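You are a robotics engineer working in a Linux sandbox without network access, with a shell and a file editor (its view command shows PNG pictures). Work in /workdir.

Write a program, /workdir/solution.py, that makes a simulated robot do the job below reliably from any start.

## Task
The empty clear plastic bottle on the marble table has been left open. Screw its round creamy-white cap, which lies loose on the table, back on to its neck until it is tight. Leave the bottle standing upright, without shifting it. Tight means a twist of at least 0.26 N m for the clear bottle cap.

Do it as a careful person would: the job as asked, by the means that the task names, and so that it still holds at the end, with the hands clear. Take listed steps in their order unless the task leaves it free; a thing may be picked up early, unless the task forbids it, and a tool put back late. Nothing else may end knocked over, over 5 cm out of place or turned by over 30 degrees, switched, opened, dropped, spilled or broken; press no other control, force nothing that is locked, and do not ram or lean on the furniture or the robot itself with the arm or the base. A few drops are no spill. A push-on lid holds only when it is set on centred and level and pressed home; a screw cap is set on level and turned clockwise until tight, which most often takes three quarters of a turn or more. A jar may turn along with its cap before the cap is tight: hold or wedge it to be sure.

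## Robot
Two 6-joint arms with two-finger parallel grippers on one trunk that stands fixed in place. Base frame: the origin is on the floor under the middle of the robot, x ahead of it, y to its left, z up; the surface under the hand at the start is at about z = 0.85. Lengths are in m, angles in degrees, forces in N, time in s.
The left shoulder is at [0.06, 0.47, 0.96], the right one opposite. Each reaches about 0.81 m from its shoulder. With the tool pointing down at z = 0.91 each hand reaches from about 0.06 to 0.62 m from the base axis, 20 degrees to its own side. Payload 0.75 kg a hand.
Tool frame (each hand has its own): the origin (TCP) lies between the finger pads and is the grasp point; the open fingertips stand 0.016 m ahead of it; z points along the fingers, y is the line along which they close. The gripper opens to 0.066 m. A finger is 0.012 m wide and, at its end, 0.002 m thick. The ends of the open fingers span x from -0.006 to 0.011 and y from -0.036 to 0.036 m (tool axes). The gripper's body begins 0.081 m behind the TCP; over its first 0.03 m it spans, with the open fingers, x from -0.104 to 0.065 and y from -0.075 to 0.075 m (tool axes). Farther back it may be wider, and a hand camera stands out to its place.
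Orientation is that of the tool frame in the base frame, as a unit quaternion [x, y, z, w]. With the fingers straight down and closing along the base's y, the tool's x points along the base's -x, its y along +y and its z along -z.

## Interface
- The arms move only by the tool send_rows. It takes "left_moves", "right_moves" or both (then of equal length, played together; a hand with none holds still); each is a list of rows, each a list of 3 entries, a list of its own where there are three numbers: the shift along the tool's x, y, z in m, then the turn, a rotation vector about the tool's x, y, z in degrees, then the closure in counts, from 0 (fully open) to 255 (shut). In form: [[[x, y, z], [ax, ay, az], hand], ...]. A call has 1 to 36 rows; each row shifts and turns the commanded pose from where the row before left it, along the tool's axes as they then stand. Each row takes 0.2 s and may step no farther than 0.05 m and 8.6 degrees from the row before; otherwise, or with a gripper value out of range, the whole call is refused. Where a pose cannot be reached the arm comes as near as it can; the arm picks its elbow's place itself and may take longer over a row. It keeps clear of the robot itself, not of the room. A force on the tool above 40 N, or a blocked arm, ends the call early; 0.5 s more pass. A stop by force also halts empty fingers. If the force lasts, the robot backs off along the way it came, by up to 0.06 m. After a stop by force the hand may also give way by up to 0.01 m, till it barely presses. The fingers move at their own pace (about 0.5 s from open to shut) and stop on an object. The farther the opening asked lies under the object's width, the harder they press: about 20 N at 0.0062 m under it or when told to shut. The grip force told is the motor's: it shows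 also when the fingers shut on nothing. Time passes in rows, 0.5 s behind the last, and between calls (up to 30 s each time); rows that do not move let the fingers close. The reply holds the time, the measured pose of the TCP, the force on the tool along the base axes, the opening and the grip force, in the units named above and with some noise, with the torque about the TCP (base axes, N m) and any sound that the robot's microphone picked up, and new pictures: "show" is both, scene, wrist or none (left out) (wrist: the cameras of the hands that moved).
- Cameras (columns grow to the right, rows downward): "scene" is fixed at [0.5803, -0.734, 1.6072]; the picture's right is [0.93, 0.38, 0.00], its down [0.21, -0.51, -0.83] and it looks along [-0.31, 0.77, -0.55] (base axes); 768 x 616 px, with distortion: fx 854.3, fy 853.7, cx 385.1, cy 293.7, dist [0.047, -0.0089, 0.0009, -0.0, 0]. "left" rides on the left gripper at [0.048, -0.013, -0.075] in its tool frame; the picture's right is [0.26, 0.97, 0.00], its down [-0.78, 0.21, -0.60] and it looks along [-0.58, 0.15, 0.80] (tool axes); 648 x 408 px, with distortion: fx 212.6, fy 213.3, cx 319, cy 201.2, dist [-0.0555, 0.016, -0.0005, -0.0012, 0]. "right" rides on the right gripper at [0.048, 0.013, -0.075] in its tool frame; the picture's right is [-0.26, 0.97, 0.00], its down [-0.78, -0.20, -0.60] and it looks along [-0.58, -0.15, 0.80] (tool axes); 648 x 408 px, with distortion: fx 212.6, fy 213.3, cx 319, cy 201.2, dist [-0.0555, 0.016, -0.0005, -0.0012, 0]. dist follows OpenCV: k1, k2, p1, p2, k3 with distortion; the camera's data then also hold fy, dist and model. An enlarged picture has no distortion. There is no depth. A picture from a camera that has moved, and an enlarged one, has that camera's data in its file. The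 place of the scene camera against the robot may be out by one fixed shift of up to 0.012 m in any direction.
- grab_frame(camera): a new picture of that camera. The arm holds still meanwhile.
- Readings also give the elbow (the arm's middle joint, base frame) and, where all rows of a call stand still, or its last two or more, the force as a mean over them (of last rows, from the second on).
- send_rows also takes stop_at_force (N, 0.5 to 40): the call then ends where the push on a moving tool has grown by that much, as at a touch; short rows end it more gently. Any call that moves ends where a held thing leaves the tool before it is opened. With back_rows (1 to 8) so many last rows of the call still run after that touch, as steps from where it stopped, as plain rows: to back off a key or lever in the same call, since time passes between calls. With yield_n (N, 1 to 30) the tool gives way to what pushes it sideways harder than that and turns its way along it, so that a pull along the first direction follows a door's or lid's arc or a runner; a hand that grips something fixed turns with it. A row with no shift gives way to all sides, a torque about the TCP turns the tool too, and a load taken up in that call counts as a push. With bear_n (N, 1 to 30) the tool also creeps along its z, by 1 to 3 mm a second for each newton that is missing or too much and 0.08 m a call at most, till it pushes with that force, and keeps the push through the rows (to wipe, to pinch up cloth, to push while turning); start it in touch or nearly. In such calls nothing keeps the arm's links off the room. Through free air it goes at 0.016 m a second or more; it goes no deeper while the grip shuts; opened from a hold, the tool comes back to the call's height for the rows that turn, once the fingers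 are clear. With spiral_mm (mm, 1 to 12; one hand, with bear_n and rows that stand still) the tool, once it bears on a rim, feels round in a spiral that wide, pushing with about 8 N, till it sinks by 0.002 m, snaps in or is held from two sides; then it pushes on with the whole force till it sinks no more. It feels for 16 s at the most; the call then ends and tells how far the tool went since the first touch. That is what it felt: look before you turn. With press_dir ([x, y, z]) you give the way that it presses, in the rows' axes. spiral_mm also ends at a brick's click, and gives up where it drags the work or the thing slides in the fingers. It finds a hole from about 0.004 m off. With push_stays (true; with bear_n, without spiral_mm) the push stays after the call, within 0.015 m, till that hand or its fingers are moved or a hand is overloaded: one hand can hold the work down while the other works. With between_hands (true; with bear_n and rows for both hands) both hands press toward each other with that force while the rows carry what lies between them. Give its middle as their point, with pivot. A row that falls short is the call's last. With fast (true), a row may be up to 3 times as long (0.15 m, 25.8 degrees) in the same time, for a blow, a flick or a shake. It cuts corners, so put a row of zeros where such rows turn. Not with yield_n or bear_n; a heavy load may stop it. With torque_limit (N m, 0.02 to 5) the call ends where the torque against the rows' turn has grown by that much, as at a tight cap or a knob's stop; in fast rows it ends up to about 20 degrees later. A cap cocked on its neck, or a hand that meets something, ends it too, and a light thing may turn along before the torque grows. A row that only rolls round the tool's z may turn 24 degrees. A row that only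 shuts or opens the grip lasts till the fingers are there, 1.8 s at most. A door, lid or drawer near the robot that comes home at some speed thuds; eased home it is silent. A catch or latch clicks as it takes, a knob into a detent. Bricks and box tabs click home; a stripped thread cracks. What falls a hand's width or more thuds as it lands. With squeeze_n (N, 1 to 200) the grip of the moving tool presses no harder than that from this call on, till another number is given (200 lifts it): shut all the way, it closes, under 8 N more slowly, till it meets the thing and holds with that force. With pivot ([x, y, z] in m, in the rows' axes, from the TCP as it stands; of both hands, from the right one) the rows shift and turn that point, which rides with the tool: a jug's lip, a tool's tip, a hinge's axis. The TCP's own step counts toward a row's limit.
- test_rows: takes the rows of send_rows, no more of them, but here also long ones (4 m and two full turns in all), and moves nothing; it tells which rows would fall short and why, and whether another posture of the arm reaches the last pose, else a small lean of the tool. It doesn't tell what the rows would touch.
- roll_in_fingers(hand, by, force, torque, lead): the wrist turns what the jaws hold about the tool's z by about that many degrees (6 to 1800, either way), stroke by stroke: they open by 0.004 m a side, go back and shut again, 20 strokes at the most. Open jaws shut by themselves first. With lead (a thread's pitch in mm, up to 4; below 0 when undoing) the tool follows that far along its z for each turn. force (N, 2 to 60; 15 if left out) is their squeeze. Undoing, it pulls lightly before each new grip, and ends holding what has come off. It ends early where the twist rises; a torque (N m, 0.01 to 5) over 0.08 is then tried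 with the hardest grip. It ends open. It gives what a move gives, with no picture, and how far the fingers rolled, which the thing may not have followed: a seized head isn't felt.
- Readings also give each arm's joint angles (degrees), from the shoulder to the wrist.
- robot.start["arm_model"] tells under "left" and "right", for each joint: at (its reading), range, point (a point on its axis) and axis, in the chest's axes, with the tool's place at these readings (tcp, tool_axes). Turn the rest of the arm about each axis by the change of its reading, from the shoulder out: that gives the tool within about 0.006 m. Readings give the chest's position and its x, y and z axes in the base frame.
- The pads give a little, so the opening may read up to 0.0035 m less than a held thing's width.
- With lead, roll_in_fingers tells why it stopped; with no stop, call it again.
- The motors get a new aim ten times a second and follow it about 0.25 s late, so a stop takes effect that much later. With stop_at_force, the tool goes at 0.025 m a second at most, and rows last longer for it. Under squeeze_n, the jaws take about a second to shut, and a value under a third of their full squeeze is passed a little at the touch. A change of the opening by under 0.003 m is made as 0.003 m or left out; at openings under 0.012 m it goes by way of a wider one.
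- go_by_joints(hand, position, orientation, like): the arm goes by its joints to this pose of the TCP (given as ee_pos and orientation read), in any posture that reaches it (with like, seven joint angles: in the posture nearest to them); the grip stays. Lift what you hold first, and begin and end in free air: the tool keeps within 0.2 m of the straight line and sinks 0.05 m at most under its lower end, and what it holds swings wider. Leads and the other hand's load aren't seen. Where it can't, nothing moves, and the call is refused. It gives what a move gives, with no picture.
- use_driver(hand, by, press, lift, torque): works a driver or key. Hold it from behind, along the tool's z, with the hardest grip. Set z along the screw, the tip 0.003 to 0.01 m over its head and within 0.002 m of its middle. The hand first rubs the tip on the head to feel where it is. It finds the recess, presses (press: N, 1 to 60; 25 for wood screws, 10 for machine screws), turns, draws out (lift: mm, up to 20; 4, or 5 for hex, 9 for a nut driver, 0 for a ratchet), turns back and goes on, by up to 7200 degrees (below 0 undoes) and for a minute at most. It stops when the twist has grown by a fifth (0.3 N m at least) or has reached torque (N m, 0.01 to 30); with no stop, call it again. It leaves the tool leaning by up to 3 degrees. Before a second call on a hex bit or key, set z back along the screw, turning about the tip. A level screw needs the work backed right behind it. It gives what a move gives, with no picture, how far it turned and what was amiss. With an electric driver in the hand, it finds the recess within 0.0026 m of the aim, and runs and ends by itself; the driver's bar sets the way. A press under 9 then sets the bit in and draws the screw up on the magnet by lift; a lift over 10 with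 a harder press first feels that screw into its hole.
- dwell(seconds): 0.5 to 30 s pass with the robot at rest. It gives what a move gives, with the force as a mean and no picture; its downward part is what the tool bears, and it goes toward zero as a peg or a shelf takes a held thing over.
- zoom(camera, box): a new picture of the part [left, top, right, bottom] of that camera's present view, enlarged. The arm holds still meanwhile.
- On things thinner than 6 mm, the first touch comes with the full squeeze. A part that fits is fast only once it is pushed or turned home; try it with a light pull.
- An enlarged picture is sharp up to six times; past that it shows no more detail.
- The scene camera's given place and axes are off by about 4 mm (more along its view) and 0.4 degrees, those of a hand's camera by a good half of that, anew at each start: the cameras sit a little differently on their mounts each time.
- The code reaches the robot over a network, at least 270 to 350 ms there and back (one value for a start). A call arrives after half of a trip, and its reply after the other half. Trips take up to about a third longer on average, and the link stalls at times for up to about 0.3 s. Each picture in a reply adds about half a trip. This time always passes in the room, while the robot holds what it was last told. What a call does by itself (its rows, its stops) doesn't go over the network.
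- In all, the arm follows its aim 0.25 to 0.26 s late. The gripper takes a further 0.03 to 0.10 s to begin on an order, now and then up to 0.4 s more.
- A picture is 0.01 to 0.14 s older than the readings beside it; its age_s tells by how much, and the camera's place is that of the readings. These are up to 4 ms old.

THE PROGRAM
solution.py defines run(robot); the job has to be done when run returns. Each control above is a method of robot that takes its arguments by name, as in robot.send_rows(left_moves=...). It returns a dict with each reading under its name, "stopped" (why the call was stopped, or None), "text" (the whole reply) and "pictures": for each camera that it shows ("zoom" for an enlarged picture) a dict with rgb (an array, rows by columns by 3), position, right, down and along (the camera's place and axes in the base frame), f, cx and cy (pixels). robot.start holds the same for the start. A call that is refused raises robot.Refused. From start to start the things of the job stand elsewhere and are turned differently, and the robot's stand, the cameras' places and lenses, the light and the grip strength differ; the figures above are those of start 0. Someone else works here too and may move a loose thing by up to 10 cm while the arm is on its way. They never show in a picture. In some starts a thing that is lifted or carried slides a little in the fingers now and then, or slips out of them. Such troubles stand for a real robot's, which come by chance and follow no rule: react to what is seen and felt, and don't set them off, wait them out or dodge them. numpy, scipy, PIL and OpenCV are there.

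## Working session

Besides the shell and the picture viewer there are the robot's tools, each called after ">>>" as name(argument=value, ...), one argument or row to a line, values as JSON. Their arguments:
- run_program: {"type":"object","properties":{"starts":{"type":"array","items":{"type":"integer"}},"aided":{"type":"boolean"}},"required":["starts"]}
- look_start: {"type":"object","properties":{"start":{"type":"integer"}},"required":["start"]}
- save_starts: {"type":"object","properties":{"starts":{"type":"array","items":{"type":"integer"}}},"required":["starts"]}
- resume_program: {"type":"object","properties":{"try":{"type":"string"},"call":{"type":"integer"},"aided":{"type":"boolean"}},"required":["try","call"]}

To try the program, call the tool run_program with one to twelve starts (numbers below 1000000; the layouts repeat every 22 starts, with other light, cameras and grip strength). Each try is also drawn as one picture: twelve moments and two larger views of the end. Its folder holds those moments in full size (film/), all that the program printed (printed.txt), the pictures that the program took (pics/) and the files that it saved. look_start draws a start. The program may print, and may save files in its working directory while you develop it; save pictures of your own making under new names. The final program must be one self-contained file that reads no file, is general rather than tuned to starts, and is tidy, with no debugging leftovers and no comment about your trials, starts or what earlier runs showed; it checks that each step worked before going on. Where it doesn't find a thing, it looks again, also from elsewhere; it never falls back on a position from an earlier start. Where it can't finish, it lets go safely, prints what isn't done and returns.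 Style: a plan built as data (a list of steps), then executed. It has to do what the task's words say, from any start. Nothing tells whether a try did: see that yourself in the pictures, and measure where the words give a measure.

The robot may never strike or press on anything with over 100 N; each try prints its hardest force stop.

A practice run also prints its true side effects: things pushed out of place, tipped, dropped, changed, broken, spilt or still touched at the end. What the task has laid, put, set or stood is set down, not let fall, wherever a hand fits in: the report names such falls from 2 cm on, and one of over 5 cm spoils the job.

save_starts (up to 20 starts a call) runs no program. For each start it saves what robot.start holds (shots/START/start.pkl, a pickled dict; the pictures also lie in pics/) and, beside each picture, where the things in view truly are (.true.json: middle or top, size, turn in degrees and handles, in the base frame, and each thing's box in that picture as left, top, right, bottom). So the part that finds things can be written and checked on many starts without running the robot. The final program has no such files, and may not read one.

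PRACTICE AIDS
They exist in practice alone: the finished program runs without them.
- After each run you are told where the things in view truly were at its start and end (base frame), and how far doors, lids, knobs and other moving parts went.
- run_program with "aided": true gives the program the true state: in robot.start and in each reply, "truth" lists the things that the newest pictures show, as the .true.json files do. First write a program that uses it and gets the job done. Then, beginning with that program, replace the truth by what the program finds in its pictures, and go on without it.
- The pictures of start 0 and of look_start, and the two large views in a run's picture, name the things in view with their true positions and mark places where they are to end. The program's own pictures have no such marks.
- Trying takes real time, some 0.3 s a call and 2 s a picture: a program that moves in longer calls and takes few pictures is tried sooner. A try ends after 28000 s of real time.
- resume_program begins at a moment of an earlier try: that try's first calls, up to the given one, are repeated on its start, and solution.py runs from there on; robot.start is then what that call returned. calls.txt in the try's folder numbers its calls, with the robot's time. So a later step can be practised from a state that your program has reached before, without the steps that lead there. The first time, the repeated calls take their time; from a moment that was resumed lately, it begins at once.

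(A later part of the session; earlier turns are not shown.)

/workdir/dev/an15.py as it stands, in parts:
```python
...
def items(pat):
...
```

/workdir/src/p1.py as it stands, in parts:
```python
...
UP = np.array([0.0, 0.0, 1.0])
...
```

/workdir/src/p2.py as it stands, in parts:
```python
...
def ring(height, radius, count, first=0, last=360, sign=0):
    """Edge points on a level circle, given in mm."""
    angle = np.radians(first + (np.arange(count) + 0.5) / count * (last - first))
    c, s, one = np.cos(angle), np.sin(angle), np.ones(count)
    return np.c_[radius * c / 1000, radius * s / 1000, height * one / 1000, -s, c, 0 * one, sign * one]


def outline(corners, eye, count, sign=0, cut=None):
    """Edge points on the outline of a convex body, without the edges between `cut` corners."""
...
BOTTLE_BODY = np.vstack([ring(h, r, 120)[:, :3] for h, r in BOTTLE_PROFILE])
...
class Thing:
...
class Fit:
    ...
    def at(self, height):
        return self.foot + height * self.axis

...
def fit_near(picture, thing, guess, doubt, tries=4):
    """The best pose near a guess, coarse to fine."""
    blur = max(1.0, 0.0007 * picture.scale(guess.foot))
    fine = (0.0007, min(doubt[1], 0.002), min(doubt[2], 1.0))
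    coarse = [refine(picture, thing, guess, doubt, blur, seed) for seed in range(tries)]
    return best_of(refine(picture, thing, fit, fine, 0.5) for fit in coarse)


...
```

View /workdir/view/a.png

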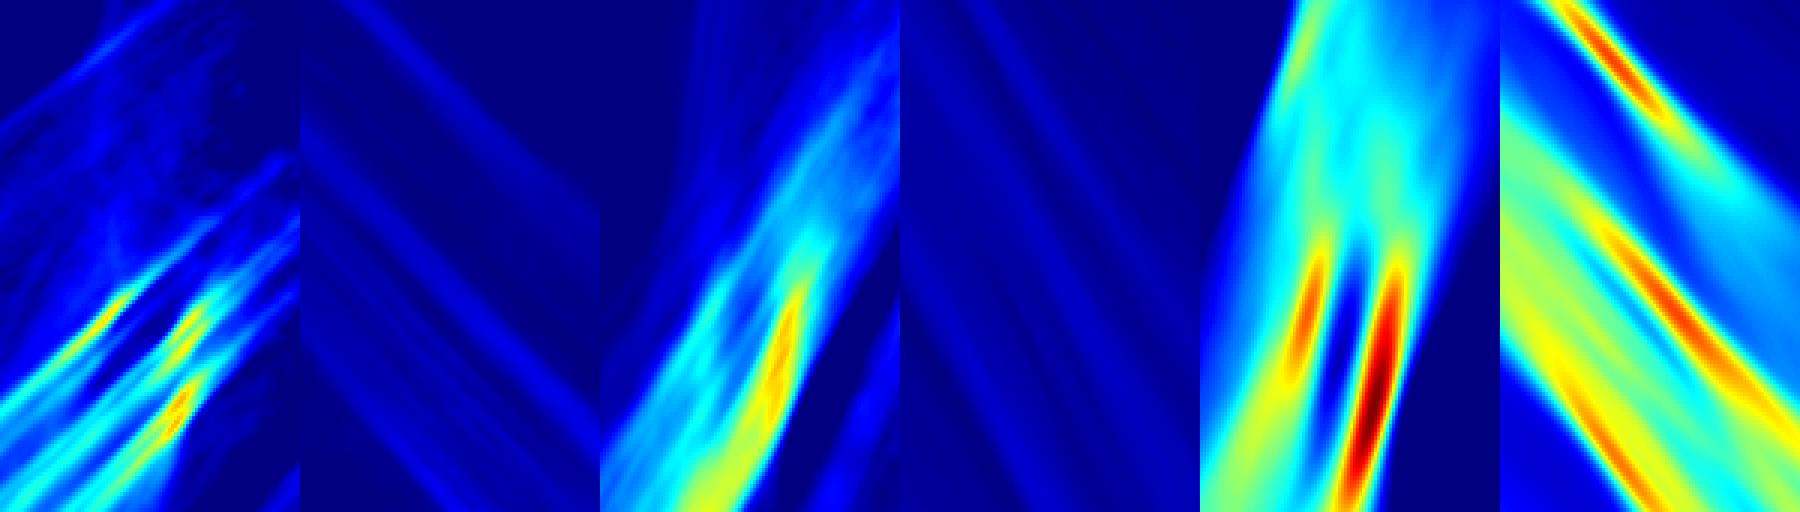

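```bash
cd /workdir; cat > dev/an16.py <<'E'
from an15 import *
def old(eye): return np.vstack([outline(BOTTLE_BODY, eye, 64), ring(95.7, 21.2, 40), ring(96, 18.5, 28), ring(3, 24.25, 40), ring(112.3, 18.5, 12, 110, 250)])
def new(eye): return np.vstack([outline(BOTTLE_BODY, eye, 64), ring(91, 21.0, 28,-85,85), ring(95.7, 21.0, 36), ring(96, 18.5, 20,-80,80), ring(3, 24.25, 40), ring(112.3, 18.55, 14, 105, 255)])
def neck(eye): return np.vstack([outline(BOTTLE_BODY, eye, 40), ring(91, 21.0, 36,-90,90), ring(95.5, 21.0, 20,-80,80), ring(96, 18.5, 24,-80,80), ring(3, 24.25, 32)])
rng=np.random.default_rng(0)
if __name__=='__main__':
  for pat in sys.argv[1:]:
    E={k:[] for k in('old','new','neck')}
    for d,i,p,f,c,e in items(pat):
        if c is None: continue
        t=np.array(e['truth']['clear bottle cap']['centre'])-e['truth']['clear bottle']['centre']-[0,0,0.044]
        g=Fit(c.at(0.008)-t-0.1*UP+rng.normal(0,1,3)*[.002,.002,.001],UP)
        for k in E:
            fit=fit_near(p,Thing('b',globals()[k],0.09,0.058,0.055,0.3),g,(0.003,0.001,0.5),tries=6)
            E[k].append(np.r_[(c.at(0.008)-fit.at(0.1)-t)*1000,fit.score])
    for k in E:
        A=np.array(E[k]); print(pat,k,len(A),'med',np.median(A,0).round(2),'sd',A[1:].std(0).round(2),'max',np.abs(A-np.median(A,0))[1:].max(0).round(2),'first',A[0].round(1))
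E
python dev/an16.py '023*' '025*' & python dev/an16.py '024*'; wait
```

```text
024* old 17 med [0.86 0.49 0.12 0.23] sd [0.71 0.66 1.24 0.03] max [2.23 1.99 4.56 0.07] first [ 4.8  0.4 -0.7  0.6]
024* new 17 med [0.63 0.45 0.04 0.28] sd [0.47 0.53 1.23 0.05] max [1.12 1.23 4.66 0.09] first [ 5.2  0.2 -1.2  0.6]
024* neck 17 med [0.62 0.48 0.21 0.35] sd [0.45 0.54 0.6  0.08] max [1.   1.21 1.38 0.15] first [ 5.1  0.3 -0.1  0.6]
023* old 22 med [0.8  1.03 0.01 0.23] sd [0.66 0.54 2.27 0.02] max [1.22 1.42 7.   0.04] first [ 4.2 -0.  -0.1  0.6]
023* new 22 med [0.6  0.98 0.04 0.28] sd [0.46 0.46 0.96 0.03] max [1.19 0.85 3.13 0.05] first [ 4.3  0.  -0.8  0.6]
023* neck 22 med [0.46 0.91 0.24 0.36] sd [0.42 0.48 1.   0.05] max [1.31 1.02 2.35 0.08] first [ 4.3  0.  -0.1  0.6]
025* old 17 med [ 0.93 -0.51  0.6   0.23] sd [1.1  0.71 0.88 0.02] max [2.67 1.42 1.57 0.05] first [ 0.2 -0.5 -0.1  0.4]
025* new 17 med [ 0.79 -0.5   0.33  0.28] sd [0.52 0.59 0.89 0.02] max [1.13 2.18 2.53 0.06] first [ 0.1 -0.5 -0.3  0.4]
025* neck 17 med [ 0.81 -0.33  0.33  0.36] sd [0.37 0.35 0.53 0.03] max [0.73 0.72 1.1  0.09] first [ 0.1 -0.4  0.1  0.4]
```

```bash
cd /workdir; dev/lg 022_start2 | grep -v "settle\|KEEP" | sed -n '/set the cap/,$p' | cut -c1-260 | head -70; dev/lg 022_start4 | grep -v "settle\|KEEP" | sed -n '/FAILED/,$p' | grep "#\|FAILED\|==\| T " | cut -c1-300
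```

```text
[64] == set the cap on the neck 92.6
[65] T over tle[0.403, 0.004, 0.906] y100.0 t0 cap[0.414, -0.018, 1.002] y-101.0 t1
[67] fit cap left 0.65 [ 0.4155 -0.0177 0.9956] [-0.3 -0.2] [1.4 0.3 1.6]
[67] carried [ 0. -0.0001 0.0139] [-21.7569 -0.4101]
[69] fit bottle view 0.38 [0.4074 0.0082 0.8517] [-0.6 -0.9] [3.8 3.4 1.7]
[72] T hover tle[0.403, 0.004, 0.906] y100.0 t0 cap[0.404, 0.005, 0.976] y-100.0 t1
[75] fit cap left 0.61 [0.4053 0.0055 0.9627] [-0. 1.1] [1.3 0.7 0.7]
[75] carried [0.0001 0.0003 0.0141] [-21.5937 0.3104]
[75] T down 0.1112 tle[0.403, 0.003, 0.906] y100.0 t0 cap[0.404, 0.005, 0.97] y-100.0 t2
[76] # send_rows stopped in row 10 (left hand): it sank and bears again, or is held from two sides; the commanded pose is now the measured one ['the left tool went since the first touch: [-0.0006, -0.0007, -0.0097]']
[78] fit cap left 0.62 [0.4051 0.0044 0.9524] [-0.4 0.4] [1.1 0.5 0.4]
[78] carried [-0.0003 -0.0001 0.0149] [-22.5369 -0.5514]
[78] T spiral 0.1009 tle[0.404, 0.004, 0.906] y100.0 t0 cap[0.404, 0.004, 0.96] y-101.0 t0
[80] T released tle[0.404, 0.004, 0.906] y100.0 t0 cap[0.404, 0.004, 0.96] y-101.0 t0
[80] == screw the cap tight 114.6
[80] stroke 14 -13.449376621345436 -93.44937662134544
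[83] fit cap left 0.66 [0.4052 0.0057 0.9516] [-0.1 -0.1] [ 1.2 1.7 -0.4]
[85] T before regrip tle[0.404, 0.004, 0.906] y100.0 t0 cap[0.404, 0.004, 0.96] y-101.0 t0
[87] T turned 24 torque 0.08 twist 0.00 holder 0.03 tle[0.404, 0.004, 0.906] y100.0 t0 cap[0.404, 0.004, 0.96] y-124.0 t0
[88] T turned 48 torque 0.08 twist -0.00 holder -0.03 tle[0.404, 0.004, 0.906] y100.0 t0 cap[0.404, 0.003, 0.96] y-149.0 t0
[89] T turned 72 torque 0.18 twist 0.10 holder 0.07 tle[0.404, 0.004, 0.906] y100.0 t0 cap[0.404, 0.004, 0.959] y-173.0 t0
[90] T turned 80 torque 0.20 twist 0.07 holder 0.02 tle[0.405, 0.003, 0.906] y100.0 t0 cap[0.405, 0.003, 0.959] y179.0 t0
[95] fit cap left 0.7 [0.4058 0.005 0.9511] [-0.1 1.9] [0.8 1.3 0.1]
[104] T before regrip tle[0.405, 0.004, 0.906] y100.0 t0 cap[0.405, 0.004, 0.959] y179.0 t0
[106] T turned 104 torque 0.08 twist 0.00 holder -0.13 tle[0.405, 0.004, 0.906] y100.0 t0 cap[0.405, 0.004, 0.959] y155.0 t0
[107] T turned 128 torque 0.12 twist 0.02 holder -0.07 tle[0.405, 0.004, 0.906] y100.0 t0 cap[0.405, 0.004, 0.959] y131.0 t0
[108] T turned 152 torque 0.08 twist 0.00 holder 0.0 tle[0.404, 0.004, 0.906] y100.0 t0 cap[0.404, 0.004, 0.959] y107.0 t0
[109] T turned 160 torque 0.10 twist 0.01 holder 0.06 tle[0.405, 0.004, 0.906] y100.0 t0 cap[0.405, 0.003, 0.958] y99.0 t0
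[114] fit cap left 0.66 [0.4064 0.0046 0.9494] [-0.8 -0.6] [ 1.3 0.5 -0.6]
[119] T before regrip tle[0.405, 0.004, 0.906] y100.0 t0 cap[0.405, 0.004, 0.958] y99.0 t0
[121] T turned 184 torque 0.06 twist -0.02 holder 0.02 tle[0.405, 0.003, 0.906] y100.0 t0 cap[0.405, 0.003, 0.958] y75.0 t0
[122] T turned 208 torque 0.09 twist 0.00 holder -0.01 tle[0.405, 0.003, 0.906] y100.0 t0 cap[0.405, 0.003, 0.958] y51.0 t0
[123] T turned 231 torque 0.07 twist -0.01 holder 0.03 tle[0.405, 0.003, 0.906] y100.0 t0 cap[0.405, 0.003, 0.958] y27.0 t0
[124] T turned 236 torque 0.09 twist 0.01 holder 0.06 tle[0.405, 0.003, 0.906] y100.0 t0 cap[0.405, 0.003, 0.958] y23.0 t0
[125] T turned 240 torque 0.12 twist 0.04 holder 0.04 tle[0.405, 0.004, 0.906] y100.0 t0 cap[0.405, 0.004, 0.958] y19.0 t0
[130] fit cap left 0.68 [0.4063 0.0051 0.9489] [-0.7 -0.5] [ 1.2 1.1 -1.1]
[133] T before regrip tle[0.405, 0.004, 0.906] y100.0 t0 cap[0.405, 0.004, 0.958] y19.0 t0
[135] T turned 244 torque 0.00 twist -0.08 holder 0.1 tle[0.405, 0.003, 0.906] y100.0 t0 cap[0.405, 0.003, 0.958] y15.0 t0
[136] T turned 247 torque 0.08 twist -0.00 holder 0.01 tle[0.406, 0.003, 0.906] y100.0 t0 cap[0.406, 0.003, 0.957] y11.0 t0
[137] T turned 251 torque 0.09 twist 0.01 holder 0.04 tle[0.406, 0.003, 0.906] y100.0 t0 cap[0.406, 0.003, 0.957] y7.0 t0
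[138] T turned 256 torque 0.00 twist -0.08 holder 0.02 tle[0.406, 0.003, 0.906] y100.0 t0 cap[0.406, 0.003, 0.957] y3.0 t0
[139] T turned 260 torque 0.09 twist 0.01 holder -0.07 tle[0.406, 0.003, 0.906] y100.0 t0 cap[0.406, 0.003, 0.957] y-1.0 t0
[140] T turned 263 torque 0.12 twist 0.04 holder -0.27 tle[0.406, 0.003, 0.906] y100.0 t0 cap[0.406, 0.003, 0.957] y-5.0 t0
[141] T turned 267 torque 0.17 twist 0.09 holder -0.31 tle[0.406, 0.003, 0.906] y100.0 t0 cap[0.406, 0.003, 0.957] y-9.0 t0
[142] T turned 270 torque 0.31 twist 0.23 holder -0.41 tle[0.406, 0.003, 0.906] y100.0 t0 cap[0.406, 0.003, 0.957] y-12.0 t0
[143] T turned 274 torque 0.37 twist 0.29 holder -0.46 tle[0.406, 0.003, 0.906] y100.0 t0 cap[0.406, 0.003, 0.957] y-16.0 t0
[144] T turned 278 torque 0.35 twist 0.27 holder -0.45 tle[0.406, 0.003, 0.906] y100.0 t0 cap[0.406, 0.003, 0.957] y-20.0 t0
[145] T turned 282 torque 0.44 twist 0.36 holder -0.44 tle[0.406, 0.003, 0.906] y100.0 t0 cap[0.407, 0.003, 0.957] y-23.0 t0
[146] T turned 285 torque 0.56 twist 0.48 holder -0.54 tle[0.407, 0.003, 0.906] y100.0 t0 cap[0.407, 0.003, 0.957] y-27.0 t0
[148] == let go 218.9
[149] T worker up tle[0.406, 0.003, 0.906] y100.0 t0 cap[0.406, 0.003, 0.957] y-26.0 t0
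[150] T unload [0.4032 0.0099 0.9241] [2.3 1.3 4.8] tle[0.406, 0.003, 0.906] y100.0 t0 cap[0.406, 0.003, 0.957] y-26.0 t0
[151] T unload [0.4033 0.0101 0.9241] [2.4 0.5 3.1] tle[0.406, 0.003, 0.906] y100.0 t0 cap[0.406, 0.003, 0.957] y-26.0 t0
[152] T unload [0.4032 0.01 0.9241] [ 8.8 8.4 -1.4] tle[0.406, 0.003, 0.906] y100.0 t0 cap[0.406, 0.003, 0.957] y-26.0 t0
[153] T holder open [0.4003 0.0107 0.919 ] [4.7 3.3 0.2] tle[0.406, 0.003, 0.906] y100.0 t0 cap[0.406, 0.003, 0.957] y-26.0 t0
[155] T holder up [0.4038 0.0089 0.9326] [ 2.1 0.3 -3.2] tle[0.406, 0.003, 0.906] y100.0 t0 cap[0.406, 0.003, 0.957] y-26.0 t0
[157] T holder out tle[0.406, 0.003, 0.906] y100.0 t0 cap[0.406, 0.003, 0.957] y-26.0 t0
[157] == check the result 234.1
[160] fit cap left 0.53 [0.4065 0.0029 0.9492] [-1.1 1.1] [0.3 0.1 0.2]
[164] by joints [ 48.2362 -18.4981 97.7435 -2.6349 99.595 -7.8478] [ 48.2669 -17.0253 98.5394 -2.9522 99.239 -7.7725] 247.6
[164] T end tle[0.406, 0.003, 0.906] y100.0 t0 cap[0.406, 0.003, 0.957] y-26.0 t0
[82] FAILED the cap does not go over the neck
[82] T tle[0.369, 0.075, 0.906] y77.0 t0 cap[0.363, 0.075, 0.994] y-25.0 t4
[82] == set the cap on the neck 121.1
[83] T over tle[0.369, 0.075, 0.906] y77.0 t0 cap[0.384, 0.053, 0.995] y-25.0 t5
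[87] FAILED the bottle is not where it was
[87] T tle[0.369, 0.075, 0.906] y77.0 t0 cap[0.384, 0.053, 0.996] y-25.0 t5
[87] == clear the view 122.3
[89] T unload [0.3674 0.0754 0.9317] [1.3 1.5 3.8] tle[0.369, 0.075, 0.906] y77.0 t0 cap[0.385, 0.056, 1.032] y-24.0 t5
[90] T unload [0.3674 0.0755 0.9317] [2. 4.1 1.2] tle[0.369, 0.075, 0.906] y77.0 t0 cap[0.385, 0.056, 1.033] y-24.0 t5
[91] T holder open [0.3665 0.0747 0.9276] [2.4 1.4 2.4] tle[0.369, 0.075, 0.906] y77.0 t0 cap[0.385, 0.056, 1.034] y-24.0 t5
[93] T holder up [0.3665 0.0748 0.9385] [ 4.6 9.5 -4.1] tle[0.369, 0.075, 0.906] y77.0 t0 cap[0.385, 0.056, 1.035] y-24.0 t5
[98] == find the bottle and the cap 147.0
[155] FAILED the cap is nowhere to be seen
[155] T tle[0.369, 0.075, 0.906] y77.0 t0 cap[0.245, 0.285, 1.099] y-10.0 t42
[155] == clear the view 205.0
[157] == find the bottle and the cap 207.5
[187] # send_rows stopped in row 7 (left hand): the held thing left the tool; the commanded pose is now the measured one ['heard: thud']
[187] FAILED the left hand was stopped on its way
[187] T tle[0.369, 0.075, 0.906] y77.0 t0 cap[0.079, 0.347, 0.853] y133.0 t137
```

```bash
cd /workdir; cat > dev/lg <<'E'
#!/bin/bash
cd /workdir; d=runs/$1; [ -d $d ] || d=$(ls -d runs/${1}* | tail -1); echo $d; cat $d/log.txt | sed 's/  */ /g; s/, {}//g'
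E
dev/lg 022_start2 | grep -v "settle\|KEEP\|search" | sed -n '/pick up the cap/,$p' | cut -c1-260 | head -60; ls shots | wc -l; ls shots/3 shots/3/pics
```

```text
[47] == pick up the cap 69.7
[47] grasp (np.float64(0.028819385915478106), 71.44060400150536, 30) 51.44060400150536
[51] fit cap right 0.59 [0.4704 0.0559 0.8449] [-2. -0.] [ 0.1 -4.1 -5.1]
[54] fit cap right 0.51 [0.4713 0.0564 0.8456] [-1.8 0. ] [ 1.1 -3.6 -4.4]
[56] T before pick tle[0.291, -0.086, 0.906] y-102.0 t0 cap[0.47, 0.06, 0.858] y-90.0 t0
[57] T picked 0.0422 tle[0.291, -0.086, 0.906] y-102.0 t0 cap[0.469, 0.06, 0.858] y-89.0 t0
[58] T lifted tle[0.291, -0.086, 0.906] y-102.0 t0 cap[0.462, 0.049, 0.871] y-89.0 t1
[60] fit cap right 0.63 [0.4642 0.0444 0.8584] [-0.7 2.1] [ 2.1 -3.3 -4.6]
[60] carried [ 0.001 -0.0012 0.0144] [-30.8799 1.6652]
[61] T up tle[0.291, -0.086, 0.906] y-102.0 t0 cap[0.452, -0.009, 0.995] y-88.0 t3
[61] == set the cap on the neck 89.0
[62] T over tle[0.291, -0.086, 0.906] y-102.0 t0 cap[0.304, -0.064, 1.008] y-102.0 t3
[64] fit cap right 0.67 [ 0.3093 -0.0699 0.9968] [1.5 2.1] [ 5.5 -5.6 -3.2]
[64] carried [ 0.002 -0.0008 0.0165] [-34.1066 -0.2753]
[66] fit bottle view 0.29 [ 0.302 -0.0994 0.8464] [-1. 2.9] [ 10. -10.6 -3.6]
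[69] T hover tle[0.291, -0.086, 0.906] y-102.0 t0 cap[0.293, -0.086, 0.973] y-101.0 t1
[72] fit cap right 0.59 [ 0.3006 -0.0879 0.9575] [0.7 1.2] [ 5.7 -4.8 -3.6]
[72] carried [ 0.002 -0.0009 0.0171] [-36.7873 0.2379]
[72] T down 0.1119 tle[0.291, -0.086, 0.906] y-102.0 t0 cap[0.295, -0.083, 0.969] y-101.0 t3
[73] # send_rows stopped in row 10 (right hand): it sank and bears again, or is held from two sides; the commanded pose is now the measured one ['the right tool went since the first touch: [-0.0009, 0.0016, -0.0056]']
[75] fit cap right 0.47 [ 0.2975 -0.0893 0.9539] [ 7.7 12. ] [ 4.5 -4.6 -1.3]
[75] carried [ 0.0027 -0.0005 0.0144] [-49.9394 -0.0908]
[75] T spiral 0.1082 tle[0.291, -0.086, 0.906] y-102.0 t0 cap[0.294, -0.083, 0.963] y-100.0 t19
[76] FAILED the cap does not go over the neck
[76] T tle[0.291, -0.086, 0.906] y-102.0 t0 cap[0.292, -0.079, 0.983] y-99.0 t10
[76] == set the cap on the neck 113.2
[77] T over tle[0.291, -0.086, 0.906] y-102.0 t0 cap[0.306, -0.066, 0.995] y-100.0 t9
[79] fit cap right 0.68 [ 0.3099 -0.0708 0.9825] [4.7 6. ] [ 4.5 -4. -4.6]
[79] carried [ 0.0086 -0.0004 0.0179] [-58.0457 -0.422 ]
[81] fit bottle view 0.23 [ 0.3017 -0.0933 0.8391] [1.9 5.3] [ 12.5 -2.2 -11.2]
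[81] FAILED the bottle is not where it was
[81] T tle[0.291, -0.086, 0.906] y-102.0 t0 cap[0.306, -0.066, 0.996] y-100.0 t9
[81] == clear the view 114.5
[83] T unload [ 0.3067 -0.083 0.9253] [-0.4 1.9 5.6] tle[0.291, -0.086, 0.906] y-102.0 t0 cap[0.306, -0.06, 1.034] y-100.0 t9
[84] T unload [ 0.3068 -0.0832 0.9253] [ 0.2 -0.2 2.9] tle[0.291, -0.086, 0.906] y-102.0 t0 cap[0.306, -0.06, 1.035] y-100.0 t9
[85] T unload [ 0.3068 -0.0833 0.9254] [ 2. -3.5 0.3] tle[0.291, -0.086, 0.906] y-102.0 t0 cap[0.306, -0.06, 1.036] y-100.0 t9
[86] T holder open [ 0.3066 -0.0823 0.9225] [ 2.5 -4.6 -0.2] tle[0.291, -0.086, 0.906] y-102.0 t0 cap[0.306, -0.06, 1.036] y-100.0 t9
[88] T holder up [ 0.3077 -0.0822 0.9338] [-0.6 -3. -1.4] tle[0.291, -0.086, 0.906] y-102.0 t0 cap[0.306, -0.06, 1.037] y-100.0 t9
[93] by joints [ 44.2336 -16.3078 95.8014 2.6812 102.7469 -4.7734] [ 44.4404 -14.8675 96.4117 2.4657 102.4953 -4.595 ] 140.0
[93] == find the bottle and the cap 140.0
[96] fit bottle scene 0.76 [ 0.3029 -0.0818 0.8546] [-0.3 0.1] [11.6 4.3 4.6]
[104] fit cap scene 0.36 [ 0.2483 -0.102 0.8448] [-0.3 -0.2] [ 27.3 170.9 -271.2]
[105] fit cap scene 0.4 [ 0.2986 -0.081 0.8709] [-0.8 -0.4] [ 77.5 192. -245.1]
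[108] fit cap scene 0.29 [0.5694 0.353 0.8391] [-0.2 -1.8] [ 348.4 625.8 -276.9]
[115] fit cap scene 0.35 [ 0.2483 -0.1006 0.8456] [-0.3 -0.3] [ 27.3 172.4 -271.4]
[124] # send_rows stopped in row 7 (right hand): the held thing left the tool; the commanded pose is now the measured one ['heard: thud, thud']
[124] FAILED the right hand was stopped on its way
[124] T tle[0.291, -0.086, 0.906] y-102.0 t0 cap[0.487, -0.114, 0.872] y-93.0 t89
[124] == clear the view 169.8
[126] # send_rows None ['heard: thud']
[126] == find the bottle and the cap 173.4
[129] fit bottle scene 0.75 [ 0.3029 -0.0818 0.8547] [-0.3 0.1] [11.5 4.3 4.7]
[137] fit cap scene 0.38 [ 0.2987 -0.0812 0.873 ] [-0.3 -0.3] [ 16.7 -519.2 9. ]
[138] fit cap scene 0.33 [ 0.2476 -0.1023 0.856 ] [0. 0.5] [ -34.4 -540.2 -8. ]
[141] fit cap scene 0.33 [0.5625 0.3468 0.8551] [ 0.5 -1.5] [280.5 -91.5 -8.9]
[148] fit cap scene 0.32 [ 0.2511 -0.108 0.8494] [-0.2 0.3] [ -30.9 -546. -14.6]
[152] fit cap left 0.43 [0.5529 0.136 0.855 ] [ -6. -11.6] [ 270.1 -303.7 -9.2]
[161] fit cap right 0.46 [ 0.2872 -0.0847 0.8702] [-2.6 -1.6] [ 4.8 -522.9 6.2]
[166] fit cap left 0.32 [0.5788 0.1705 0.8353] [15.9 0.4] [ 299.1 -267.5 -29. ]
[167] fit cap left 0.34 [0.6027 0.2272 0.8004] [-15.9 -4.7] [ 318.5 -211.5 -63.9]
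40
shots/3:
pics
start.pkl

shots/3/pics:
000_left.json
000_left.png
000_left.true.json
000_right.json
000_right.png
000_right.true.json
000_scene.json
000_scene.png
000_scene.true.json
```

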